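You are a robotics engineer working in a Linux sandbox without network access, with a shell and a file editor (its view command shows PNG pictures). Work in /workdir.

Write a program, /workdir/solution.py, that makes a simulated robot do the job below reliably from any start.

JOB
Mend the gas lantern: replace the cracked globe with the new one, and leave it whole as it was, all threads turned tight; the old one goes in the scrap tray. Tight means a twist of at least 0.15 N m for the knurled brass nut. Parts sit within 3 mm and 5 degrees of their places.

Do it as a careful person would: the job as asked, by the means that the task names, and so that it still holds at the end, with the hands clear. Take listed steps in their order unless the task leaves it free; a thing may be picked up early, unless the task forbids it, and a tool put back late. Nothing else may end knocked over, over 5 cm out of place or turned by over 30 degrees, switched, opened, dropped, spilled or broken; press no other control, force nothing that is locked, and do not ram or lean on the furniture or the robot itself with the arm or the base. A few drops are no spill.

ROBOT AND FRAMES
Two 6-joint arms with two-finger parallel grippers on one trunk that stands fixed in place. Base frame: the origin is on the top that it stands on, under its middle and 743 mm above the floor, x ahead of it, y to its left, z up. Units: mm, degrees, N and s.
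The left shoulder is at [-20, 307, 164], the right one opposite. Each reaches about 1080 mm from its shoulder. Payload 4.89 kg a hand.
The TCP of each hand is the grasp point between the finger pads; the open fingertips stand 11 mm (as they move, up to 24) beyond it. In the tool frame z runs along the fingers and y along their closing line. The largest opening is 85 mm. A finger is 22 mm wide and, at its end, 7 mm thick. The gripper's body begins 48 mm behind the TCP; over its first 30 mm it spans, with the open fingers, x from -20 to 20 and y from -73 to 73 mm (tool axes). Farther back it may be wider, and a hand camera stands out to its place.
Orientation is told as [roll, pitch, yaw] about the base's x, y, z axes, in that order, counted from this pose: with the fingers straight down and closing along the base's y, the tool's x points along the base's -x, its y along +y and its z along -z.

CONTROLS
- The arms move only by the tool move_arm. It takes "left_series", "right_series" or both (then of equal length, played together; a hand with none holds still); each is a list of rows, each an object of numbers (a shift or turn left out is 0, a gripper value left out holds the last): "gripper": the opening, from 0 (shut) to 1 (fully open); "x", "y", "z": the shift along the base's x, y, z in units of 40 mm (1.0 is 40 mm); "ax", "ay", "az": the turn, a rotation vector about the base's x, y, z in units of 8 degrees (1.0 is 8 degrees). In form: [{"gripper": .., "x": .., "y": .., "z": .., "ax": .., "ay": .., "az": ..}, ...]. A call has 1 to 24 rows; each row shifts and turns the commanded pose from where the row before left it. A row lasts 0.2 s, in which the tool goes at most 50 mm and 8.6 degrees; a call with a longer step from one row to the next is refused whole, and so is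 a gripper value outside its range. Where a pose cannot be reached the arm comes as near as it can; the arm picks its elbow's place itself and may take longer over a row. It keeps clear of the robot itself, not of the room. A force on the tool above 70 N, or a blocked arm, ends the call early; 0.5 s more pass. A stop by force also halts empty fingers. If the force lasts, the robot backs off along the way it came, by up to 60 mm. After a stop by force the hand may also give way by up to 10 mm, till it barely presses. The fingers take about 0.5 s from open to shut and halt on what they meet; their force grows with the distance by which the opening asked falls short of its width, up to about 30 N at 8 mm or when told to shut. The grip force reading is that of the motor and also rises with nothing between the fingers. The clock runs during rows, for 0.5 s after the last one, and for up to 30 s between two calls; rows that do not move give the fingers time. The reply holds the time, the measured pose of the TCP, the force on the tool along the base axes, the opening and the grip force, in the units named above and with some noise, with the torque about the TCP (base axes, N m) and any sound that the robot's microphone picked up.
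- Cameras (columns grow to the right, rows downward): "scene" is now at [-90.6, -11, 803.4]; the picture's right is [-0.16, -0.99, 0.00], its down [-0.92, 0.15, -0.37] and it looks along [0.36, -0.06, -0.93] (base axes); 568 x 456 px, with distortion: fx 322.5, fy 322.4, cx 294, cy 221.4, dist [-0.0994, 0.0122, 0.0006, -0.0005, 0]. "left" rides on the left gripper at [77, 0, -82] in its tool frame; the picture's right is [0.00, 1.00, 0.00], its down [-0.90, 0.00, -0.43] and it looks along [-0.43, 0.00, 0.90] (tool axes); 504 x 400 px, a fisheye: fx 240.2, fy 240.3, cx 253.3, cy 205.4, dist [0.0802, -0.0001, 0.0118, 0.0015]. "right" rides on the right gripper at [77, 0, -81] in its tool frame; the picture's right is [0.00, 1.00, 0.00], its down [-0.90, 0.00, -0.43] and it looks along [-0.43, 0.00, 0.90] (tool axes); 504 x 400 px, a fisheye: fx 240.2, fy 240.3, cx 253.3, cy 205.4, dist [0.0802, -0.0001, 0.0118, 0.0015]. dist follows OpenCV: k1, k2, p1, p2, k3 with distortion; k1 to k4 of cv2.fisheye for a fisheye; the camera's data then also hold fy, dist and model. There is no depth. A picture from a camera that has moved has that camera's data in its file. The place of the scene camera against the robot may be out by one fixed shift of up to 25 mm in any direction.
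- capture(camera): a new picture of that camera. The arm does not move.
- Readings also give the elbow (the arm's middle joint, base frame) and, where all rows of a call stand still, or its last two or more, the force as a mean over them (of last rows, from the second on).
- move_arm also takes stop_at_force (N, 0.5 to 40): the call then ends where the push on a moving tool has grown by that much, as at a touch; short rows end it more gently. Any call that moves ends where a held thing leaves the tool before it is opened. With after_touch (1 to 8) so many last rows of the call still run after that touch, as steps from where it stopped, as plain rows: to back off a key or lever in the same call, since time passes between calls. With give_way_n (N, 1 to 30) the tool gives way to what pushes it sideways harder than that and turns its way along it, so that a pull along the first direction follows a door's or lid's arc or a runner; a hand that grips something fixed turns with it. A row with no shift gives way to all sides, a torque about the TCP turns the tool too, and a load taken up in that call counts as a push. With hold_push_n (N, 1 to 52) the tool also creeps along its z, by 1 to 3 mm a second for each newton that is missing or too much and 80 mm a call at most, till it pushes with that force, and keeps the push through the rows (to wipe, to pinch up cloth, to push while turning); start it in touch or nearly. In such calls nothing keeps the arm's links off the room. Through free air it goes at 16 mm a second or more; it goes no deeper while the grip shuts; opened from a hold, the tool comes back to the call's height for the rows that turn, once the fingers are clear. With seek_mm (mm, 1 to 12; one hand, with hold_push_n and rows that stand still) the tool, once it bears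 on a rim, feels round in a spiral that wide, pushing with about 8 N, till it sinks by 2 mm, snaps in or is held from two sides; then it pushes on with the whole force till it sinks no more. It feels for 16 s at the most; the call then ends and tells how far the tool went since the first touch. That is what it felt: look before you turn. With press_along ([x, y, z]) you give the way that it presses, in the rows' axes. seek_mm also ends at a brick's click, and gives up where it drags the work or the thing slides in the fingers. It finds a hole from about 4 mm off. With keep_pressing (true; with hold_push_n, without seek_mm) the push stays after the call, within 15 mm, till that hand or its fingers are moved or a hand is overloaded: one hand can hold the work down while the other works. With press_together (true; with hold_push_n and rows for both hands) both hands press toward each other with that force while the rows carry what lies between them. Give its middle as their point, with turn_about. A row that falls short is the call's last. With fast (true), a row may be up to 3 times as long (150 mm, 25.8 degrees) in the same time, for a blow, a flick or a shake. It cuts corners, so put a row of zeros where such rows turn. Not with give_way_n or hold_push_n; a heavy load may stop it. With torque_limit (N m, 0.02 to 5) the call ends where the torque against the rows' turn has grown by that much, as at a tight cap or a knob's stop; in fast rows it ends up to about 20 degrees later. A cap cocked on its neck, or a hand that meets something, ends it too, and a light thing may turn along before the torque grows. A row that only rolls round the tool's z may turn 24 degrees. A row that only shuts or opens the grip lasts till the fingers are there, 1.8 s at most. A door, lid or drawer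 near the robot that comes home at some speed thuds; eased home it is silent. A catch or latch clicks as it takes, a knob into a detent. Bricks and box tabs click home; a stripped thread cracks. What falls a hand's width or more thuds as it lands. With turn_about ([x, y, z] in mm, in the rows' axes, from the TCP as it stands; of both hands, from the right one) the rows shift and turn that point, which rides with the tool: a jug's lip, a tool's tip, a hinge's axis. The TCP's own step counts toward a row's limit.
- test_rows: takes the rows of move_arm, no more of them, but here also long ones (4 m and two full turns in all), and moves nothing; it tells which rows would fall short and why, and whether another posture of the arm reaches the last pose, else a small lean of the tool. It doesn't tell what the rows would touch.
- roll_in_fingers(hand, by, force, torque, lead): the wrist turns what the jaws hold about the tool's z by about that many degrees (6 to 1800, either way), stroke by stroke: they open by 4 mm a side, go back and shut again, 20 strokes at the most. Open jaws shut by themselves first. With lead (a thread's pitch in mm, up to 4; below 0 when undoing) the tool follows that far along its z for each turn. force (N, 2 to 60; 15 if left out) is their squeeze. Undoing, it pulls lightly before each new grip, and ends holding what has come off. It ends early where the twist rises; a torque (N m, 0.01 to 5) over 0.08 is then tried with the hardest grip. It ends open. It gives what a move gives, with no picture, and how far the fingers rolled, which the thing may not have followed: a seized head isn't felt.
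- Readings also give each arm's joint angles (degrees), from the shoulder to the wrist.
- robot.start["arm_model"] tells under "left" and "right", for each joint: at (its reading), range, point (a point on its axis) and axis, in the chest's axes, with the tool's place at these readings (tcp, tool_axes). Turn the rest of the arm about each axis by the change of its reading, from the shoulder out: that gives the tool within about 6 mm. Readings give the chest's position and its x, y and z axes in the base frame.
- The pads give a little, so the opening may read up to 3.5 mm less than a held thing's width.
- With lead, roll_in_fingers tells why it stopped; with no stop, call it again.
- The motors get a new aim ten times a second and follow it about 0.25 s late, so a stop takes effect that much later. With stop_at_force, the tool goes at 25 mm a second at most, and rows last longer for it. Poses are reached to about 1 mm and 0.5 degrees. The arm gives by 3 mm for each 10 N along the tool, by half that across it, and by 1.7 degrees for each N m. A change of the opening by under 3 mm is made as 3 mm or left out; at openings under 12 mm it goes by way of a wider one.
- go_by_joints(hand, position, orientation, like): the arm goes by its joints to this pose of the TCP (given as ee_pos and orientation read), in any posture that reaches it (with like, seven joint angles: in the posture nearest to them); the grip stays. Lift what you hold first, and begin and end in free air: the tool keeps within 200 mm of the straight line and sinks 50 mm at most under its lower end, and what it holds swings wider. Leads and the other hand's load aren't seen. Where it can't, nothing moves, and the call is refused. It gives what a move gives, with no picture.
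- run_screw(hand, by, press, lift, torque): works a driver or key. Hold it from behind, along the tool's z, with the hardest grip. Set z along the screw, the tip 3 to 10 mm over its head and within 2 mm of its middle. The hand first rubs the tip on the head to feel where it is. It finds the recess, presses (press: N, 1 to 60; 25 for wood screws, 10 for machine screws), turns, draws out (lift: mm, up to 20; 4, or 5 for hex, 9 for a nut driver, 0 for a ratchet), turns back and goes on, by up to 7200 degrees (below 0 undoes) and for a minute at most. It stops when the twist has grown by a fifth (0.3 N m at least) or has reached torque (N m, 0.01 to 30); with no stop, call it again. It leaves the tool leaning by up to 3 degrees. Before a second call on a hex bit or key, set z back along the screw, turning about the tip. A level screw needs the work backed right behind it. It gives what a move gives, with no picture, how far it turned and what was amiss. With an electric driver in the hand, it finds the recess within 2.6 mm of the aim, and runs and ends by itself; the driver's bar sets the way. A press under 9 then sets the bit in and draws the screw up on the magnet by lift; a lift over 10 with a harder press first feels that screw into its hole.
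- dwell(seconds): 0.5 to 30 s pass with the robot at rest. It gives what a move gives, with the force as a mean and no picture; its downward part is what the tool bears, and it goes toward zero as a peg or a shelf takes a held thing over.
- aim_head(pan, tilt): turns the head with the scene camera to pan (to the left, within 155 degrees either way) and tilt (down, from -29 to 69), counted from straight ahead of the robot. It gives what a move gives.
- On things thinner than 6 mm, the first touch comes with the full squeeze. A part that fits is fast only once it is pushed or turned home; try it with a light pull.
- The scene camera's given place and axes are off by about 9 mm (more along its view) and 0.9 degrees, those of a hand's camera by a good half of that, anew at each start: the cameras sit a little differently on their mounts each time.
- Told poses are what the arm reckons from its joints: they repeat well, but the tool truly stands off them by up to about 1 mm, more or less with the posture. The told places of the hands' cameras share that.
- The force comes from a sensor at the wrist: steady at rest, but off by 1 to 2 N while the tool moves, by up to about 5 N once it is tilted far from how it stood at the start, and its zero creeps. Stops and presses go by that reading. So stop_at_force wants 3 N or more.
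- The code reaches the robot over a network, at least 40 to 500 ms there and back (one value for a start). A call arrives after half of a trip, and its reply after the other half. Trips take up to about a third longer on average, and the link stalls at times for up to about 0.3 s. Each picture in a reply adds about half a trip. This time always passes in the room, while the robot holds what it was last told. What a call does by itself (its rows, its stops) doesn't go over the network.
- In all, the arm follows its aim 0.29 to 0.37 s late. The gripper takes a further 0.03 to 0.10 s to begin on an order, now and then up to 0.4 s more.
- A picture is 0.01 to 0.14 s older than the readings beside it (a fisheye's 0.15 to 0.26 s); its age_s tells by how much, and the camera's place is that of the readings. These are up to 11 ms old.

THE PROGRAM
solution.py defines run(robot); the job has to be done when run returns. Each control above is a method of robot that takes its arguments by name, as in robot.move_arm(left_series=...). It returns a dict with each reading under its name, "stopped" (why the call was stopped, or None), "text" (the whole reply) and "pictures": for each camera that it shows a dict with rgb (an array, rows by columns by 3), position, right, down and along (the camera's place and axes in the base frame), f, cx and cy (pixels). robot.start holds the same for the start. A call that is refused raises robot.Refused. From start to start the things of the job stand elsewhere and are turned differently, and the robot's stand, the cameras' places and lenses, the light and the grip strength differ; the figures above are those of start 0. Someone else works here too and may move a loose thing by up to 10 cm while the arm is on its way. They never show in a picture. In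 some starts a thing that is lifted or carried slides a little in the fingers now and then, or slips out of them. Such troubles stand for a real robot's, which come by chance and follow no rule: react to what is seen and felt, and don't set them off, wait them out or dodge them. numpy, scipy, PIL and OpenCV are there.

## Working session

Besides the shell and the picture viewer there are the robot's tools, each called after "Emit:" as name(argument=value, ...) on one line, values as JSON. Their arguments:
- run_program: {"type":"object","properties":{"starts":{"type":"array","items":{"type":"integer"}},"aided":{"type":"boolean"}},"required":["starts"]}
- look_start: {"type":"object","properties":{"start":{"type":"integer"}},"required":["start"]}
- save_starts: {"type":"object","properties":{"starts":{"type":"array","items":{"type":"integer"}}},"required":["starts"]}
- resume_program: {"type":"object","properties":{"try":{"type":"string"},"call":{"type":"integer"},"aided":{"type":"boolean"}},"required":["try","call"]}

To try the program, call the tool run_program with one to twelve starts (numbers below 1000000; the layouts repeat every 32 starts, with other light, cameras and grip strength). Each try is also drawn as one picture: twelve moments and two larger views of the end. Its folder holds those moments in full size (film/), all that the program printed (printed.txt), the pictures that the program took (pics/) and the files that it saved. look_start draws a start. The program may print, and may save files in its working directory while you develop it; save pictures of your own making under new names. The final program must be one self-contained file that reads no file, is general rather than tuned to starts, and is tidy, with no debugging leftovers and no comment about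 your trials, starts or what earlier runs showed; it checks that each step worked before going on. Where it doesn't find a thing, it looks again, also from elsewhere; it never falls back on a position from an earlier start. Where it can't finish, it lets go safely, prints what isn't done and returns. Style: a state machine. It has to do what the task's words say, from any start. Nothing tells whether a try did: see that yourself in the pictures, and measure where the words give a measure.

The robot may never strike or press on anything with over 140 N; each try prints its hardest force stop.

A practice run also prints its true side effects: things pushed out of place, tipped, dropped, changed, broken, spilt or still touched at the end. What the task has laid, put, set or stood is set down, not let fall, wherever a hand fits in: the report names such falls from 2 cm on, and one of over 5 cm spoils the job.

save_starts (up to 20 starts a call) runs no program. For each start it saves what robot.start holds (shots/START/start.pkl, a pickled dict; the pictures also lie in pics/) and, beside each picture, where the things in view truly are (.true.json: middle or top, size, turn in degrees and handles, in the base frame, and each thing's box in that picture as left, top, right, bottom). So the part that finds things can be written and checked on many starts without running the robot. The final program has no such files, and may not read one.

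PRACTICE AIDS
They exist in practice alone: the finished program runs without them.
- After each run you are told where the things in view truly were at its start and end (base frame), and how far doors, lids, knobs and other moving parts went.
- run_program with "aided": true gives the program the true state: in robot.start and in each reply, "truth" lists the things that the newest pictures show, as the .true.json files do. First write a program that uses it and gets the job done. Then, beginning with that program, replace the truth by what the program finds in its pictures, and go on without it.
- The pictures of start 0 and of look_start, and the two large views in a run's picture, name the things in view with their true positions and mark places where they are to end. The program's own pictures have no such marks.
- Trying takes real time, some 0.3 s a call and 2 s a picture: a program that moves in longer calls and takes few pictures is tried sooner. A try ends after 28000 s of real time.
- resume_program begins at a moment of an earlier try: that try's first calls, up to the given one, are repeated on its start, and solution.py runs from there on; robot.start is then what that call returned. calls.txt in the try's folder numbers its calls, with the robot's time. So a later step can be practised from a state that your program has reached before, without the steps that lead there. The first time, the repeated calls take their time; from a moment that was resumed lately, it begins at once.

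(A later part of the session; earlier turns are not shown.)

```bash
cd /workdir && cat src/h_job.py
```

```text
# ------------------------------------------------------------------- skills

class Worker:
    """The handwork that the job is made of. Each skill raises Trouble where it does not work.

    wary: something has gone wrong, so a loose part may no longer stand upright.
    """

    LOOKOUTS = [(200, -280), (200, 280), (200, 0), (0, -200), (0, 200), (420, -220), (420, 220)]

    def __init__(self, robot):
        self.rig = Rig(robot)
        self.scene = self.rig.scene
        self.puts_tried, self.wary = 0, False

    def glance_round(self, hand):
        """Pictures from where the hand is: straight down, then ever farther across the table."""
        views = [self.rig.look(hand)]
        wrist, facing = hand.aim + Arm.TOOL * UP, bearing(-hand.aim)
        level = hand.arm.stance_at(hand.aim, np.clip(wrap(facing - hand.arm.heading(*hand.stance[:2])), -165, 165))
        for lean in (0, 22, 45):
            axes = turn(lean * compass(facing - 90)) @ hand.arm.pose(level)[1]
            if self.rig.slip_past(hand, hand.arm.stance(wrist + Arm.TOOL * axes[:, 2], axes)):
                views.append(self.rig.look(hand))
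        self.rig.slip_past(hand, level)
        return views

    def arcs_over_lantern(self, hands, heights, opening):
        """For each hand that can turn over the lantern (cost, hand, least twist, most twist), the best first."""
        found = []
        for hand in hands:
            low, high, room = self.rig.free_arc(hand, heights, opening)
            if high - low >= 60:
                stance = hand.arm.stance_at(self.scene.on_axis(heights[0]), hand.stance[3])
                found.append((self.rig.effort(hand, stance, room) - 0.2 * (high - low), hand, low, high))
        if not found:
            raise Trouble("no hand has room to turn over the lantern")
        return sorted(found, key=lambda arc: arc[0])

    def calibrate(self, hands):
        """Measure the camera mount of one of these hands on the lantern; returns the hand and its views."""
        _, hand, low, high = self.arcs_over_lantern(hands, (275, 400), FULL_OPENING)[0]
        twists = (low + high) / 2 + np.array([-1, 0, 1]) * min(120, (high - low) / 2)
        hand.grip(FULL_OPENING)
        views = []
        for height, twist in zip(np.repeat([400, 275], 3), [*twists, *twists[::-1]]):
            self.rig.go([Option(0, hand, [hand.arm.stance_at(self.scene.on_axis(height), twist)])])
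            views.append(self.rig.look(hand))
        self.scene.fit_mount(views)
        return hand, views

    def touch_nut(self, hand):
        """The z of the top of the lantern's nut, by a touch of the shut fingertips."""
        lowest = self.scene.nut.top + (TOUCH_DEPTH - 18) * UP
        hand.grip(0)
        stance = hand.arm.stance_at(lowest, hand.stance[3])
        self.rig.go([Option(0, hand, [raised(stance, 45), stance])])
        if not hand.feel(lowest, force=4.0, shift=2.5):
            self.scene.lose(self.scene.lantern)
            raise Trouble("the fingers did not meet the lantern's top")
        height = hand.position[2] - TOUCH_DEPTH
        hand.rise()
        return height

    def hunt(self, thing):
        """Look for a thing from above its last place, and then from all over the table."""
        scene = self.scene
        targets = list(self.LOOKOUTS)
        if thing.pose is not None:
            targets = [thing.pose] * 2 + sorted(targets, key=lambda target: level_distance(target, thing.pose))
        for count, target in enumerate(targets):
            try:
                view = self.rig.look_from_above(target)
            except Trouble:
                continue
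            thing.views = thing.views[-5:] + [view]
            if (scene.locate(thing, thing.views, anywhere=thing.pose is None or count > 0, fallen=True)
                    if self.rig.active.calibrated else scene.spot_lantern([view])):
                return
        scene.lose(thing)
        raise Trouble(f"the {thing.name} is not to be seen")

    def study(self, part):
        """See from three sides how a part lies."""
        middle = part.shape.middle(part.pose)
        views = [self.rig.look_from_above(middle, side) for side in (0, 120, 240)]
        if not self.scene.locate(part, views, fallen=True):
            self.scene.lose(part)
            raise Trouble(f"the {part.name} is no longer in its place")
        if level_distance(part.shape.middle(part.pose), middle) > 40:
            raise Trouble(f"the {part.name} has moved")

    def confirm(self, thing, view, tolerance):
        """Check that a thing is where it was, and return the little that it is off by."""
        thing = self.scene.lantern if thing in self.scene.mounted else thing
        before = thing.pose
        if not self.scene.locate(thing, [view]):
            self.scene.lose(thing, [view])
            raise Trouble(f"the {thing.name} is no longer in its place")
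        if thing.moved_to(before, tolerance):
            raise Trouble(f"the {thing.name} has moved")
        return thing.top - thing.top_in(before)

    def plan_grasp(self, part, goals):
        """Options of one hand to take a part so that it can be put at one of the goals."""
        options = self.rig.grasps(part, part.pose, goals)
        if not options:
            if part not in self.scene.mounted:
                self.scene.lose(part)
            raise Trouble(f"no hand can take the {part.name} to its place")
        return self.one_handed(options)

    def one_handed(self, options):
        """The options of the hand that has the best one; its camera's mount is measured if need be."""
        hand = min(options, key=lambda option: option.cost).hand
        if not hand.calibrated:
            self.calibrate([hand])
            hand.calibrated = True
        return [option for option in options if option.hand is hand]

    def reach(self, part, options):
        """Bring the open fingers down round a part, looking before and after."""
        hand = options[0].hand
        hand.grip(part.opening)
        hold = self.rig.go(options).hold
        self.confirm(part, self.rig.look(hand), 10)
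        position, axes = tool_at(part.pose, hold)
        hand.move(at_height(position, hand.aim[2]), axes)
        if hand.feel(position):
            raise hand.snag(f"the fingers met something on their way to the {part.name}")
        self.confirm(part, self.rig.look(hand), 5)
        hand.move(at_height(tool_at(part.pose, hold)[0], position[2]))
        return hand

    def lift(self, hand, part):
        """Lift the clamped part into free air, unless more than its own weight comes with it."""
        start, self.puts_tried = hand.aim, 0
        hand.note_hold(part)
        self.measure_hold(hand, self.rig.look(hand, tare=False), standing=True)
        hand.play(hand.line(start + 10 * UP, shift=3.0) + pause(3))
        if hand.force[2] < -5.5:
            hand.part = None
            hand.move(start, shift=3.0)
            raise Trouble(f"the {part.name} does not come free")
        self.scene.mounted.pop(part, None)
        self.scene.restack()
        self.check_grip(hand)
        hand.rise()
        self.measure_hold(hand, self.rig.look(hand))

    def check_grip(self, hand):
        if not hand.spans(hand.part):
            raise Trouble(f"the {hand.part.name} has slipped out of the fingers")

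    def measure_hold(self, hand, view, standing=False, freedom=None):
        """See how the part sits in the fingers. While it stands its height is known; later it may slide down."""
        self.check_grip(hand)
        part = hand.part
        pose, score = part.fit([view], part.pose, 3, 3, range(-15, 7, 3), freedom)
        if score >= part.scores[0]:
            ranged = part.ranged(pose, view, part.top, UP if standing else at_height(view.place - part.top, 0))
            part.pose = ranged if np.linalg.norm(ranged - pose) < 3.5 else pose
            hand.note_hold(part)

    def lower(self, hand, height, tolerance):
        """Feel the held part down till its foot stands at this height."""
        def gap():
            return hand.held_pose[2] - height

        for push in (0, 7, 7):
            if push:
                hand.play(pause(6), hold_push_n=push, press_along=[0, 0, -1])
            if not (gap() > 8 and hand.feel(hand.aim - (gap() - 6) * UP)
                    or hand.feel(hand.aim - (gap() + tolerance + 5) * UP, shift=2.0)):
                raise Trouble(f"the {hand.part.name} found nothing to stand on")
            self.check_grip(hand)
            if gap() > tolerance - 1:
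                self.measure_hold(hand, self.rig.look(hand, tare=False), freedom=(3, 0, 0))
            if gap() <= tolerance:
                return
        raise hand.snag(f"the {hand.part.name} does not go down into its place")

    def put(self, hand, goals, support):
        """Put the held part at one of the goals, which are on the support, or on the table without one."""
        scene, part = self.scene, hand.part
        spin_cost = 0.2 if part is scene.hood and support is scene.lantern else 0.0
        options = []
        for rank, goal in enumerate(goals):
            for option in self.rig.options(hand, part, goal, hand.hold, spin_cost):
                option.cost += 5 * np.sqrt(rank)
                options.append(option)
        goal = self.rig.go(options).pose
        foot, view = goal[:3], self.rig.look(hand)
        self.measure_hold(hand, view)
        if support and support.shown_in(view.behind([part])):
            foot = foot + self.confirm(support, view, 10)
        goal = pose_of(foot, turn(turn_between(axis_of(part.pose), axis_of(goal))) @ frame_of(part.pose))
        position, axes = tool_at(goal, hand.hold)
        hand.move(at_height(position, hand.aim[2]), axes)
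        self.lower(hand, foot[2], 3.0 if support is scene.lantern else 8.0)
        part.pose = goal
        scene.lose(part)
        hand.let_go(part.opening)
        hand.rise()
        view = self.rig.look(hand)
        for thing in filter(None, (part, support)):
            if not scene.locate(thing, [view]):
                self.hunt(thing)

    def set_down(self, hand):
        """Put the held part on a free place; it is laid on its side where the hold does not let it stand."""
        self.puts_tried = 0
        self.put(hand, self.scene.table_spots(hand.part, lying=hand.pitch > 70), None)

    def take(self, part, goals):
        hand = self.reach(part, self.plan_grasp(part, goals))
        hand.clamp(part)
        self.lift(hand, part)
        return hand

    def tip_hood(self):
        """The upturned hood is too wide for the fingers: press its brim down so that it lies on its side."""
        rig, hood, options = self.rig, self.scene.hood, []
        for direction in range(0, 360, 30):
            outward = compass(direction + 180)
            start = hood.pose[:3] + 44 * outward + (TOUCH_DEPTH + 4.5) * UP
            lying = hood.shape.resting(hood.top + 25 * outward, hood.rests[1], direction)
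            later = min((option.cost for option in rig.grasps(hood, lying, self.scene.seat_of(hood))), default=400)
            for hand, twist in itertools.product(rig.hands, range(-120, 121, 60)):
                stances = [hand.arm.stance_at(start + way, twist) for way in (60 * UP, 0 * UP, 22 * outward - 25 * UP)]
                room = rig.room(hand, stances, [hood], opening=1).min()
                if room > rig.SCANT_ROOM:
                    options.append(Option(later + rig.effort(hand, stances[1], room), hand, stances, lying))
        if not options:
            raise Trouble("no hand can reach the upturned hood")
        options = self.one_handed(options)
        options[0].hand.grip(0)
        option = rig.go(options)
        hand, shift = option.hand, self.confirm(hood, rig.look(option.hand), 10)
        for stance in option.stances[1:]:
            if hand.feel(hand.arm.pose(stance)[0] + shift, force=8.0):
                raise hand.snag("the hood does not tip")
        hood.pose = option.pose
        hand.rise()

    def make_ready(self, part, goals):
        """See how a loose part lies; where no one hold brings it to a goal, lay it so that one does."""
        self.study(part)
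        if part is self.scene.hood and tilt_of(part.pose) > 150:
            self.tip_hood()
            self.study(part)
        if not self.rig.grasps(part, part.pose, goals):
            spots = self.scene.table_spots(part, lying=tilt_of(part.pose) > 45)
            stops = [spot for spot in spots[:10] if self.rig.grasps(part, spot, goals[:1])]
            self.put(self.take(part, stops), stops, None)
            self.study(part)

    def transfer(self, part, goals, support=None):
        """Bring a part to one of the goals. A hold that cannot serve or has failed twice is given up for another."""
        hand = self.rig.active
        if hand.part is part and (hand.pitch > 105 or self.puts_tried >= 2):
            self.set_down(hand)
        if hand.part is not part:
            if self.wary and part not in self.scene.mounted:
                self.make_ready(part, goals)
            hand = self.take(part, goals)
        self.puts_tried += 1
        self.put(hand, goals, support)

    def reach_nut(self, undoing):
        """Bring a hand round the nut, at the start of its stroke; returns the hand and the stroke's twists."""
        scene, nut = self.scene, self.scene.nut
        height, lift = scene.mounted[nut] + nut.grip_height, scene.lift_at(nut.pose)
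        hands = [hand for hand in self.rig.hands if hand.calibrated]
        _, hand, *arc = self.arcs_over_lantern(hands, (height, height + lift), nut.opening)[0]
        first, last = (hand.arm.stance_at(scene.on_axis(height), twist) for twist in (arc if undoing else arc[::-1]))
        hold = hold_of(nut.pose, *hand.arm.pose(first))
        self.reach(nut, [Option(0, hand, [raised(first, lift), first, last, raised(last, lift)], hold=hold)])
        return hand, first[3], last[3]

    def regrip_nut(self, hand, twist):
        """Let go of the nut, roll back to this twist and take the nut again."""
        nut = self.scene.nut
        hand.let_go(nut.width + 12)
        hand.play(hand.line(at_height(hand.aim, nut.pose[2] + nut.grip_height))
                  + hand.roll(twist - hand.stance[3]) + pause(3))
        hand.tare()
        hand.clamp(nut)

    def note_turn(self, angle):
        scene = self.scene
        scene.mount(scene.nut, np.clip(scene.mounted[scene.nut] + angle / 360 * THREAD_PITCH, NUT_TIGHT, NUT_LOOSE))

    def nut_is_free(self, hand):
        """Pull lightly at the nut, in two steps; tells whether it follows."""
        for pull in (Hand.GIVE[2] * hand.force[2] + 1.4, 1.5):
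            hand.play([row(pull * UP)] + pause(3))
            if hand.force[2] < -3.2:
                return False
        return True

    def unscrew(self):
        """Turn the nut till a light pull lifts it. Where it is stiff, a firm push keeps the lantern from turning."""
        nut = self.scene.nut
        hand, first, last = self.reach_nut(undoing=True)
        stroke, stiff = last - first, True
        hand.clamp(nut)
        for _ in range(int(MOST_TURNING / stroke)):
            if self.nut_is_free(hand):
                nut.pose = upright(hand.position - nut.grip_height * UP)
                self.lift(hand, nut)
                return
            if stiff:
                self.regrip_nut(hand, first)
                hand.play(pause(4) + hand.roll(60, step=10), hold_push_n=15)
            self.regrip_nut(hand, first)
            stiff = not hand.play([row(-2 * UP)] + hand.roll(35, step=9)
                                  + hand.roll(stroke - 35, rise=stroke / 360 * THREAD_PITCH) + pause(2),
                                  torque_limit=RUNNING_TORQUE)
            self.note_turn(hand.stance[3] - first)
        raise Trouble("the nut does not come off its thread")

    def screw_down(self):
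        """Run the nut down its thread and draw it tight; returns the torque that it took."""
        scene, nut = self.scene, self.scene.nut
        hand, first, last = self.reach_nut(undoing=False)
        for _ in range(int(MOST_TURNING / (first - last))):
            self.regrip_nut(hand, first)
            step = 22 if scene.mounted[nut] > NUT_TIGHT + 2 else 9
            ran_free = hand.play(pause(2) + hand.roll(last - first, step), hold_push_n=8, torque_limit=RUNNING_TORQUE)
            self.note_turn(hand.stance[3] - first)
            torque = 0.0 if ran_free else self.draw_tight(hand, first)
            if torque > TIGHT_TORQUE:
                scene.mount(nut, NUT_TIGHT)
                hand.let_go(nut.opening)
                hand.rise()
                return torque
        raise Trouble("the nut does not get tight")

    def draw_tight(self, hand, twist):
        """Turn on in small steps under a firm push; returns the mean torque of the last three.

        Fingers that have crept down the nut take it anew, lest they rub on the hood.
        """
        nut, torques = self.scene.nut, [0.0] * 3
        self.regrip_nut(hand, min(twist, hand.stance[3] + 60))
        while len(torques) < 15 and np.mean(torques[-3:]) <= TIGHT_TORQUE:
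            if hand.position[2] < nut.pose[2] + nut.grip_height - 3.5:
                self.regrip_nut(hand, hand.stance[3])
            hand.play([row(Hand.GIVE * (hand.force[2] - 11) * UP)] + hand.roll(-4))
            torques.append(hand.torque)
        return np.mean(torques[-3:])

    def back_off(self):
        """After a setback: let go of what is not held, and rise into free air."""
        hand, part = self.rig.active, self.rig.active.part
        self.wary = True
        hand.rest()
        if part and not hand.spans(part):
            part.pose = upright(at_height(hand.held_pose, self.scene.table), part.pose[5])
            self.scene.lose(part)
            hand.let_go(part.opening)
        elif not part and hand.clamped:
            hand.let_go(hand.clamped.opening)
        hand.rise()


# ------------------------------------------------------------ state machine

class State(Enum):
    LOOK_ROUND = "find the lantern"
    CALIBRATE = "measure the lantern's place and height"
    FIND_THINGS = "find the scrap tray and the new globe"
    UNSCREW = "unscrew the nut"
    NUT_ASIDE = "set the nut aside"
    HOOD_ASIDE = "set the hood aside"
    SCRAP_GLOBE = "put the cracked globe in the scrap tray"
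    FIT_GLOBE = "fit the new globe"
    FIT_HOOD = "put the hood back"
    FIT_NUT = "put the nut back"
    TIGHTEN = "tighten the nut"
    INSPECT = "check the finished work"
    WITHDRAW = "take the hands clear"
    RECOVER = "get over a setback"
    GIVE_UP = "let go safely"
    DONE = "done"


class Job:
    """The state machine. Each state has a method of its name, which returns the next state."""

    MOST_SETBACKS = 11

    def __init__(self, robot):
        self.errors = (Trouble, robot.Refused)
        self.worker = Worker(robot)
        self.scene, self.rig = self.worker.scene, self.worker.rig
        self.step = State.LOOK_ROUND
        self.setbacks = dict.fromkeys(State, 0)
        self.may_redo = True

    def run(self):
        state = self.step
        while state is not State.DONE:
            if state not in (State.RECOVER, State.GIVE_UP):
                self.step = state
            self.rig.variety = 10.0 * max(self.setbacks[self.step] - 1, 0)
            try:
                state = getattr(self, state.name.lower())()
            except self.errors as trouble:
                print(f"Setback in trying to {self.step.value}: {trouble}.")
                self.setbacks[self.step] += 1
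                state = State.RECOVER if self.setbacks[self.step] <= self.MOST_SETBACKS else State.GIVE_UP

    def look_round(self):
        scene = self.scene
        scene.overview = [view for hand in self.rig.hands for view in self.worker.glance_round(hand)]
        found = scene.spot_lantern(scene.overview)
        scene.spot_leaflet(scene.overview, margin=20)
        if not found:
            self.worker.hunt(scene.lantern)
        return State.CALIBRATE

    def calibrate(self):
        scene = self.scene
        hand, views = self.worker.calibrate(self.rig.hands)
        scene.table = self.worker.touch_nut(hand) - NUT_TIGHT - NUT.height
        scene.fit_mount(views)
        hand.calibrated = True
        scene.overview = [view for view in scene.overview if view.mount is hand.mount] + views
        scene.spot_leaflet(scene.overview, margin=5)
        return State.FIND_THINGS

    def find_things(self):
        scene = self.scene
        for thing in (scene.tray, scene.new_globe):
            if thing.pose is None and not scene.locate(thing, scene.overview, anywhere=True):
                self.worker.hunt(thing)
        self.worker.plan_grasp(scene.old_globe, scene.tray_spots())
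        self.worker.plan_grasp(scene.new_globe, scene.seat_of(scene.new_globe))
        return State.UNSCREW

    def unscrew(self):
        if self.scene.nut in self.scene.mounted:
            self.worker.unscrew()
        return State.NUT_ASIDE

    def nut_aside(self):
        self._take_off(self.scene.nut)
        return State.HOOD_ASIDE

    def hood_aside(self):
        self._take_off(self.scene.hood)
        return State.SCRAP_GLOBE

    def scrap_globe(self):
        scene, globe = self.scene, self.scene.old_globe
        if self.rig.active.part is globe or not scene.in_tray(globe):
            self.worker.transfer(globe, scene.tray_spots(), scene.tray)
        if not scene.in_tray(globe):
            raise Trouble("the cracked globe is not in the tray")
        return State.FIT_GLOBE

    def fit_globe(self):
        self._fit(self.scene.new_globe)
        return State.FIT_HOOD

    def fit_hood(self):
        self._fit(self.scene.hood)
        return State.FIT_NUT

    def fit_nut(self):
        self._fit(self.scene.nut)
        return State.TIGHTEN

    def tighten(self):
        scene = self.scene
        torque = self.worker.screw_down()
        gap = self.worker.touch_nut(self.rig.active) - scene.nut.top[2]
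        print(f"The nut took {torque:.2f} N m and is {abs(gap):.1f} mm from its first height.")
        if gap < 2.5:
            return State.INSPECT
        may_redo, self.may_redo = self.may_redo, False
        return State.UNSCREW if may_redo else State.GIVE_UP

    def inspect(self):
        scene = self.scene
        for thing in (scene.lantern, scene.tray, scene.old_globe):
            self.worker.hunt(thing)
        self.scrap_globe()
        return State.WITHDRAW

    def withdraw(self):
        for hand in self.rig.hands:
            if hand.aim[2] < self.scene.table + 340:
                self.rig.slip_past(hand, raised(hand.stance, self.scene.table + 400 - hand.aim[2]))
        print("The lantern is mended and the cracked globe is in the scrap tray.")
        return State.DONE

    def recover(self):
        self.worker.back_off()
        for thing in self.scene.things:
            if thing.lost:
                self.worker.hunt(thing)
        return self.step

    def give_up(self):
        for action in (self.worker.back_off, self._set_down, self.worker.back_off):
            try:
                action()
            except self.errors as trouble:
                print(f"Setback in letting go: {trouble}.")
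        steps = list(State)
        undone = steps[steps.index(self.step):steps.index(State.WITHDRAW)] or [self.step]
        print("Not done: " + "; ".join(step.value for step in undone) + ".")
        return State.DONE

    def _take_off(self, part):
        if part in self.scene.mounted or self.rig.active.part is part:
            self.worker.transfer(part, self.scene.table_spots(part))

    def _fit(self, part):
        self.worker.transfer(part, self.scene.seat_of(part), self.scene.lantern)
        if part not in self.scene.mounted:
            raise Trouble(f"the {part.name} does not sit in its place")

    def _set_down(self):
        """Stand a held part on a free place, or failing that on whatever is under it."""
        hand = self.rig.active
        try:
            if hand.part:
                self.worker.set_down(hand)
        finally:
            if hand.part:
                hand.feel(hand.aim - (hand.held_pose[2] - self.scene.table) * UP)
                hand.let_go(hand.part.opening)


def run(robot):
    Job(robot).run()
```

```bash
cd /workdir && cat src/a_head.py src/e_things.py src/f_scene.py
```

```text
"""Mend the gas lantern: nut and hood off, globes swapped, hood and nut on.

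Units are mm, degrees, N and N m; places are in the robot's base frame.
The parts of this file: geometry, arm model, path planning, robot driver,
vision, the scene, getting about in it, and the state machine of the job.
"""
import copy
import functools
import itertools
from dataclasses import dataclass, field
from enum import Enum

import cv2
import numpy as np
from scipy.spatial.transform import Rotation

UP = np.array([0.0, 0.0, 1.0])
FINGERS_DOWN = np.diag([-1.0, 1.0, -1.0])
FULL_OPENING = 85.0
TOUCH_DEPTH = 23.6


class Trouble(Exception):
    """A step did not work."""


# ----------------------------------------------------------------- geometry

def unit(v):
    return v / np.maximum(np.linalg.norm(v, axis=-1, keepdims=True), 1e-9)


def dot(a, b):
    return np.sum(a * b, axis=-1)


def wrap(angle):
    return (angle + 180.0) % 360.0 - 180.0


def turn(rotation_vector):
    return Rotation.from_rotvec(rotation_vector, degrees=True).as_matrix()


def turn_vector(matrix):
    return Rotation.from_matrix(matrix).as_rotvec(degrees=True)


def turn_between(a, b):
    """The shortest rotation vector that takes direction a to direction b."""
    normal = np.cross(a, b)
    return unit(normal) * angle_between(a, b)


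def angle_between(a, b):
    return np.degrees(np.arctan2(np.linalg.norm(np.cross(a, b)), dot(a, b)))


def compass(angle):
    """The level unit vector at this angle from the base's x."""
    angle = np.radians(angle)
    return np.stack([np.cos(angle), np.sin(angle), 0.0 * angle], axis=-1)


def bearing(v):
    return np.degrees(np.arctan2(v[..., 1], v[..., 0]))


def level_distance(a, b):
    return np.linalg.norm(np.asarray(a)[..., :2] - np.asarray(b)[..., :2], axis=-1)


def at_height(point, z):
    return np.array([point[0], point[1], z])


def grid(*ranges):
    return np.stack(np.meshgrid(*ranges, indexing="ij"), axis=-1).reshape(-1, len(ranges)).astype(float)


def ring(radius, height=0.0, count=8):
    return radius * compass(np.arange(count) * 360 / count) + height * UP


# A pose is [x, y, z, tilt x, tilt y, yaw]: the middle of a thing's foot, its
# tilt as a level rotation vector, and its turn about its own axis.
# A hold is the tool's position and axes in the frame of a thing.

def upright(foot, yaw=0.0):
    foot, yaw = np.asarray(foot, float), np.asarray(yaw, float)
    return np.concatenate(np.broadcast_arrays(foot, yaw[..., None] * UP), axis=-1)


def raised(pose, lift):
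    return pose + [0, 0, lift, 0, 0, 0]


def frame_of(poses):
    return turn(poses[..., 3:] * [1, 1, 0]) @ turn(poses[..., 3:] * UP)


def axis_of(poses):
    return frame_of(poses)[..., 2]


def tilt_of(pose):
    return angle_between(axis_of(pose), UP)


def pose_of(foot, frame):
    tilt = turn_between(UP, frame[:, 2])
    return np.r_[foot, tilt[:2], bearing((turn(-tilt) @ frame)[:, 0])]


def to_base(poses, points):
    """Points given in the frames of poses, in the base frame."""
    return poses[..., None, :3] + points @ np.swapaxes(frame_of(poses), -1, -2)


def hold_of(pose, position, axes):
    frame = frame_of(pose)
    return frame.T @ (position - pose[:3]), frame.T @ axes


def tool_at(pose, hold):
    """The tool's position and axes when it has this hold on a thing in this pose."""
    frame = frame_of(pose)
    return pose[:3] + frame @ hold[0], frame @ hold[1]


# ------------------------------------------------------- things of the job

GLOBE_SEAT, HOOD_SEAT, NUT_TIGHT, NUT_LOOSE, ROD_TOP = 98.0, 160.0, 202.0, 208.0, 214.0
THREAD_PITCH, MOST_TURNING = 1.0, 11 * 360.0
RUNNING_TORQUE, TIGHT_TORQUE = 0.12, 0.21
TRAY_WIDTH, TRAY_HEIGHT, TRAY_FLOOR, BOARD = 138.0, 28.0, 4.0, 6.0

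NUT_PROFILE = [(14.2, 1.2, 0), (14.3, 12, 0), (13.8, 15.6, 1), (11.85, 18.1, 1)]
HOOD_PROFILE = [(47.3, 1, 0), (47.5, 3.1, 0), (29.7, 16.2, 1), (19.5, 22.4, 0), (18.7, 42, 1), (3.9, 42, 1)]
GLOBE_PROFILE = [(25.7, 0.5, 1), (29, 0.5, 0), (28.9, 59.5, 1), (28.8, 70, 1), (25.7, 70, 1)]
TANK_PROFILE = [(58, 0.5, 0), (58.3, 11, 1), (58.3, 28, 1), (58, 38, 0), (50, 53, 0), (28, 62, 0),
                (34, 98, 0), (34.2, 105, 1), (31, 105, 1)]
ROD_TIP = [(3, 212.8, 0), (2, 214, 1)]

NUT = Round("brass", [(3.2, 0, 1), (13.2, 0, 0)] + NUT_PROFILE, [(1.5, 18.1), (9, 18.1), (14.5, 8), (9, 0)])
HOOD = Round("blue", [(29.5, 0, 1), (46.5, 0, 0)] + HOOD_PROFILE, [(42, 8), (25, 20), (12, 42), (38, 0)])
GLOBE = Round("pale", GLOBE_PROFILE, [(27.3, 70), (29, 50), (29, 20)], glass=True)
TRAY = Flat("red", [(-70, -70, 23), (70, -70, 23), (70, 70, 23), (-70, 70, 23)],
            grid(np.linspace(0.06, 0.94, 5), np.linspace(0.06, 0.94, 5)))
LEAFLET = Print([(-210, -96, 0), (210, -96, 0), (210, 53, 264), (-210, 53, 264)], (420, 300),
                ink=[(317, 63), (377, 63), (332, 37), (362, 37), (332, 89), (362, 89), (198, 38), (222, 38),
                     (211, 100), (66, 163), (86, 163), (345, 221), (75, 77), (50, 285), (110, 285), (170, 285)],
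                paper=np.vstack([grid((25, 140, 270), (25, 80, 160, 215)), grid((250, 320, 390), [287]),
                                 grid((110, 305, 395), (175, 205))]))


def lifted(profile, rise):
    return [(radius, height + rise, marked) for radius, height, marked in profile]


def lantern_shape(with_hood, nut_height):
    """The lantern at a stage of the work; nut_height is None while the nut is off."""
    painted = [(55, 45), (45, 56), (42, HOOD_SEAT + 8), (25, HOOD_SEAT + 20)]
    if not with_hood:
        return Round("blue", TANK_PROFILE + [(3, 105, 0), (3, 158, 0)] + ROD_TIP, painted[:2])
    hooded = TANK_PROFILE + lifted(HOOD_PROFILE, HOOD_SEAT)
    if nut_height is None:
        return Round("blue", hooded + [(3, NUT_TIGHT, 0)] + ROD_TIP, painted)
    return Round("blue", hooded[:-1] + lifted(NUT_PROFILE, max(nut_height, NUT_TIGHT)), painted)


# -------------------------------------------------------------------- scene

@dataclass(eq=False)
class Thing:
    """What is known of a thing.

    step: spacing of the grid on which it is searched for.
    freedom: how far a fit may change its height, its tilt and its yaw.
    scores: the least match at which it counts as still in its place, and as found in a new one.
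    views: while it is lost, the pictures taken since.
    """
    name: str
    shape: Shape
    step: float
    freedom: tuple
    scores: tuple
    pose: np.ndarray = None
    lost: bool = False
    views: list = field(default_factory=list)

    @property
    def top(self):
        return self.top_in(self.pose)

    def top_in(self, pose):
        return pose[:3] + self.shape.patches[:, 2].max() * axis_of(pose)

    def moved_to(self, pose, tolerance):
        return (level_distance(self.top_in(pose), self.top) > tolerance
                or angle_between(axis_of(pose), axis_of(self.pose)) > 20)

    def shown_in(self, view):
        return self.shape.project_patches(view, self.pose[None])[1].mean() > 0.2

    def ranged(self, pose, view, point, normal):
        """A picture tells direction far better than distance: slide the top along the line of sight into a plane."""
        sight = self.top_in(pose) - view.place
        return pose + np.r_[sight * dot(point - self.top_in(pose), normal) / dot(sight, normal), 0, 0, 0]

    def fit(self, views, centres, radius, step, rises=(0,), freedom=None, solids=()):
        """The pose round the centres and outside the solids that fits the views best, and its score."""
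        height, tilt, yaw = np.maximum(freedom or self.freedom, 0.01)
        across = step * np.arange(-(radius // step), radius // step + 1)
        offsets = grid(across, across, rises, [0], [0], range(0, 90, 15) if yaw > 1 else [0])
        poses = (centres + offsets[:, None]).reshape(-1, 6)
        for gap in solids:
            poses = poses[gap(poses[:, :3]) > 10]
        return search(views, self.shape, poses, [0.7 * step, 0.7 * step, 0.7 * height, 1.2 * tilt, 1.2 * tilt, 3 * yaw],
                      [3, 3, height, tilt, tilt, yaw])


@dataclass(eq=False)
class Part(Thing):
    """A part of the lantern.

    width, opening: its width in the fingers, and how far they open to go round it.
    grip_height: the TCP's height over its foot in a hold from straight above.
    seat: its foot's height over the table when it is put on the lantern.
    rests: the tilts at which it can rest: upright, on its side, on its head.
    most_pitch: how far a hold may lean from its axis before the hand meets it.
    """
    width: float = 0.0
    opening: float = 0.0
    grip_height: float = 0.0
    seat: float = 0.0
    rests: tuple = ()
    most_pitch: float = 100.0

    def hold(self, pitch):
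        """The hold from above, with the tool pitched about the fingers' closing line."""
        axes = turn([0, pitch, 0]) @ FINGERS_DOWN
        pads = self.grip_height - 18 + (9 if abs(pitch) <= 90 else -9) * abs(axes[0, 2])
        return pads * UP - 18 * axes[:, 2], axes

    def ways_to_rest(self, place, step):
        """For each tilt at which the part can rest on a place, its poses in directions this far apart."""
        return [self.shape.resting(place, tilt, range(0, 360, step) if tilt % 180 else [0]) for tilt in self.rests]


class Scene:
    """Where the things are, as far as pictures and touch have told."""

    MIDDLE, EXTENT = np.array([200.0, 0.0, 0.0]), 520

    def __init__(self, shoulders):
        self.arm_feet = [at_height(shoulder, 0) for shoulder in shoulders]
        self.plates = [block(foot, 0, *Arm.PLATE) for foot in self.arm_feet]
        self.robot_feet = HEAD_STAND + [pillar(foot, 80, 150) for foot in self.arm_feet]
        self.table = 0.0
        self.lantern = Thing("lantern", lantern_shape(True, NUT_TIGHT), 8, (0, 0, 0), (0.2, 0.27))
        self.tray = Thing("scrap tray", TRAY, 12, (0, 0, 3), (0.3, 0.5))
        self.nut = Part("nut", NUT, 5, (3, 4, 0), (0.2, 0.38),
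                        width=28, opening=48, grip_height=28, seat=NUT_LOOSE, rests=(0, 90, 180), most_pitch=180)
        self.hood = Part("hood", HOOD, 6, (3, 1.5, 0), (0.2, 0.28),
                         width=36, opening=80, grip_height=45, seat=HOOD_SEAT, rests=(0, 126, 180))
        self.old_globe, self.new_globe = (
            Part(name, GLOBE, 6, (3, tilt, 0), scores,
                 width=58, opening=82, grip_height=73, seat=GLOBE_SEAT, rests=(0, 90))
            for name, tilt, scores in (("cracked globe", 0, (0.16, 0.3)), ("new globe", 6, (0.22, 0.42))))
        self.parts = [self.nut, self.hood, self.old_globe, self.new_globe]
        self.mounted = {self.old_globe: GLOBE_SEAT, self.hood: HOOD_SEAT, self.nut: NUT_TIGHT}
        self.leaflet = None
        self.overview = []

    @property
    def things(self):
        return [self.lantern, self.tray] + self.parts

    def known(self, things):
        return [thing for thing in things if thing.pose is not None]

    def on_axis(self, height):
        return at_height(self.lantern.pose, self.table + height)

    def restack(self):
        """Bring the mounted parts' poses and the lantern's look in line with their heights."""
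        for part, height in self.mounted.items():
            part.pose = upright(self.on_axis(height))
        self.lantern.shape = lantern_shape(self.hood in self.mounted, self.mounted.get(self.nut))

    def mount(self, part, height):
        self.mounted[part] = height
        self.restack()

    def in_tray(self, part):
        offset = (part.shape.middle(part.pose) - self.tray.pose[:3]) @ frame_of(self.tray.pose)
        return np.abs(offset[:2]).max() < TRAY_WIDTH / 2 - 22

    def lift_at(self, pose):
        """How far a part in this pose has to go straight up to be in free air."""
        on_rod = level_distance(pose, self.lantern.pose) < 20
        return max(self.table + ROD_TOP + 30 - pose[2], 45.0) if on_rod else 55 + 45 * np.sin(np.radians(tilt_of(pose)))

    def obstacles(self, without=()):
        found = HEAD_STAND + ([self.leaflet] if self.leaflet else [])
        for thing in self.known(thing for thing in self.things if thing not in without):
            if thing is self.lantern:
                found += [pillar(thing.pose, *size) for size in ((60, 62), (38, 108), (12, ROD_TOP))]
            elif thing is self.tray:
                found.append(fence(thing.pose[:3], thing.pose[5], TRAY_WIDTH, TRAY_HEIGHT))
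            else:
                middle = at_height(thing.shape.middle(thing.pose), thing.shape.span(thing.pose)[1])
                found.append(pillar(middle, thing.shape.radius + 0.5 * level_distance(thing.top, middle), 0))
        return found

    def spot_lantern(self, views):
        """Find the lantern roughly, in pictures of cameras whose mounts are not yet measured."""
        across = range(-self.EXTENT, self.EXTENT, 8)
        poses = upright(self.MIDDLE + grid(across, across, [self.table]))
        pose, score = best_fit(search([view], self.lantern.shape, poses, [6, 6, 14, 0, 0, 0], None) for view in views)
        self.lantern.lost = score < 0.25
        if not self.lantern.lost:
            self.lantern.pose = upright(at_height(pose, self.table))
            self.restack()
        return not self.lantern.lost

    def spot_leaflet(self, views, margin):
        """Note the leaflet's stand as an obstacle, if the views show one."""
        places = grid(range(-400, 700, 20), range(-500, 501, 20), [self.table], range(-180, 180, 8))
        pose, score = search([view.behind(self.known([self.lantern])) for view in views], LEAFLET,
                             upright(places[:, :3], places[:, 3]), [14, 14, 5, 0, 0, 5], None)
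        if score > 0.42:
            self.leaflet = tent(at_height(pose, self.table), pose[5], 420, 193, (53, 264), margin)

    def fit_mount(self, views):
        """Fit the mount of a camera, and the lantern's place, to views of the lantern from several sides."""
        mount, shape = views[0].mount, self.lantern.shape
        mount[:] = 0
        poses = upright(self.on_axis(0) + grid(range(-36, 37, 6), range(-36, 37, 6), range(-30, 31, 10)))
        fits = [(view, *search([view], shape, poses, [4, 4, 6, 0, 0, 0], [5, 5, 5, 0.01, 0.01, 0.01]))
                for view in views]
        weights = np.repeat([max(score, 0.01) ** 4 for _, _, score in fits], 3)
        terms = np.vstack([np.hstack([np.eye(3, 2), -view.told_axes]) for view, _, _ in fits])
        seen = np.concatenate([pose[:3] - self.table * UP for _, pose, _ in fits])
        x, y, *mount[:3] = np.linalg.lstsq(weights[:, None] * terms, weights * seen, rcond=None)[0]
        pose = refine(views, shape, upright([x, y, self.table]), [10, 10, 0.01, 0.01, 0.01, 0.01],
                      mount_spread=[4, 4, 8, 0.4, 0.4, 0.4])
        if min(shape.match([view], pose[None])[0] for view in views) < self.lantern.scores[1]:
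            mount[:] = 0
            self.lose(self.lantern)
            raise Trouble("the pictures of the lantern do not agree")
        self.lantern.pose = pose
        self.restack()

    def lose(self, thing, views=()):
        thing.lost, thing.views = True, list(views)

    def fits_of(self, thing, views, anywhere, fallen):
        """Fits of a thing in its place, round it, and if wanted on the whole table."""
        fits, areas = [], [(upright(self.MIDDLE + self.table * UP), self.EXTENT, thing.step)] if anywhere else []
        if thing.pose is not None:
            low, rises = (thing.shape.span(thing.pose)[0], (0, 5)) if thing in self.parts else (thing.pose[2], (0,))
            last = raised(thing.pose, self.table - low)
            fits.append(thing.fit(views, last, 12, 3, rises))
            areas.append((last, 130, 0.7 * thing.step))
        for centre, radius, step in areas:
            fits.append(thing.fit(views, centre, radius, step, solids=self.robot_feet))
            for poses in thing.ways_to_rest(at_height(centre, self.table), 40) if fallen else ():
                pose, _ = thing.fit(views[-2:], poses, radius, 1.4 * step, (0,), (3, 8, 0), self.robot_feet)
                fits.append((pose, thing.shape.match(views, pose[None])[0]))
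        if fallen:
            for poses in thing.ways_to_rest(at_height(thing.shape.middle(best_fit(fits)[0]), self.table), 15):
                fits += [thing.fit(views, poses[first:first + 6], 0.7 * thing.shape.radius, 0.7 * thing.step,
                                   freedom=(3, 5, 0)) for first in range(0, len(poses), 6)]
        return fits

    def locate(self, thing, views, anywhere=False, fallen=False):
        """Search for a thing, with fallen also for one that lies on its side or head; tells whether it was found."""
        others = [other for other in [self.lantern] + self.parts
                  if other is not thing and not other.lost and not (thing is self.lantern and other in self.mounted)]
        clear = [view.behind(self.known(others)) for view in views]
        fits = self.fits_of(thing, clear, anywhere, fallen and thing in self.parts)
        if thing in self.parts and thing.pose is not None and level_distance(thing.pose, self.lantern.pose) < 30:
            fits.append(thing.fit(views, *self.seat_of(thing), 2, 2, freedom=(1, 0, 0)))
        pose, score = best_fit(fits)
        if score < thing.scores[int(thing.pose is None or thing.moved_to(pose, 12))]:
            return False
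        thing.lost, thing.views = False, []
        self.mounted.pop(thing, None)
        if pose[2] - self.table > GLOBE_SEAT - 15:
            self.mounted[thing] = thing.seat
        else:
            thing.pose = self.settled(thing, pose, views) if thing in self.parts else pose
        self.restack()
        return True

    def settled(self, part, pose, views):
        """The pose near a fitted one in which the part rests: on the table, on a board, or leaning on its edge."""
        shape, tilt = part.shape, tilt_of(pose)
        if tilt < 3.5:
            pose = upright(part.top_in(pose) - shape.height * UP, pose[5])
        elif tilt > 45:
            rest, middle = min(part.rests, key=lambda rest: abs(rest - tilt)), shape.middle(pose)
            pose = shape.resting(middle, rest, bearing(axis_of(pose)) if rest < 180 else 0)
            pose[:3] += middle - shape.middle(pose)
        height = shape.span(pose)[0] - self.table
        bare = self.bareness(at_height(pose, self.table) + ring(shape.radius + 8, count=24), views)
        level = BOARD if height > 2 + 4 * bare and not 3.5 <= tilt <= 45 else 0.0
        level = level if abs(level - height) < BOARD else height
        return part.ranged(pose, views[-1], part.top_in(pose) + (level - height) * UP, UP)

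    @staticmethod
    def bareness(points, views):
        """The share of bare wood among those of the points (along their last axis) that the views show."""
        shown = np.array([view.shows(points) for view in views])
        wood = shown * [view.sample(view.colours["wood"], view.project(points)) for view in views]
        return wood.max(axis=0).sum(axis=-1) / (shown.max(axis=0).sum(axis=-1) + 1)

    def seat_of(self, part):
        return [upright(self.on_axis(part.seat))]

    def tray_spots(self):
        """Places for a globe in the tray, the middle first unless an arm's plate reaches under it."""
        spots = to_base(self.tray.pose, np.vstack([TRAY_FLOOR * UP, ring(24, TRAY_FLOOR)]))
        room = np.min([gap(spots) for gap in self.plates], axis=0, initial=GLOBE.radius + 5)
        return upright(spots[np.argsort(-room, kind="stable")])

    def table_spots(self, part, lying=False):
        """Roomy places for a part on bare table among the things, off the new globe's board, the best first."""
        stands = [(foot, 66) for foot in self.arm_feet] + [(np.zeros(3), 58), (self.lantern.pose[:3], 58),
                                                           (self.tray.pose[:3], 70), (self.new_globe.pose[:3], 29)]
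        hull = cv2.convexHull(np.vstack([foot + ring(radius) for foot, radius in stands])[:, :2].astype(np.float32))
        across = range(-self.EXTENT, self.EXTENT, 20)
        spots = self.MIDDLE + grid(across, across, [self.table])
        inside = np.array([cv2.pointPolygonTest(hull, spot[:2].tolist(), True) for spot in spots]) - part.shape.radius
        tray = block(self.tray.pose[:3], self.tray.pose[5], TRAY_WIDTH, TRAY_WIDTH, TRAY_HEIGHT)
        room = np.min([gap(spots) for gap in [*self.obstacles([part]), *self.plates, tray]], axis=0) - part.shape.radius
        patch = spots[:, None] + np.vstack([ring(part.shape.radius + extra, count=16) for extra in (-8, 8, 24)])
        merit = (np.minimum(room, 60) + 0.5 * np.minimum(inside, 50) + 200 * self.bareness(patch, self.overview)
                 + 0.5 * np.minimum(level_distance(spots, self.new_globe.pose) - part.shape.radius, 150)
                 - 0.05 * level_distance(spots, self.lantern.pose))
        best = spots[[i for i in np.argsort(-merit) if inside[i] > -10 and room[i] > 8][:40:2]]
        return part.shape.resting(best, part.rests[1], 75 * np.arange(len(best))) if lying else upright(best)
```

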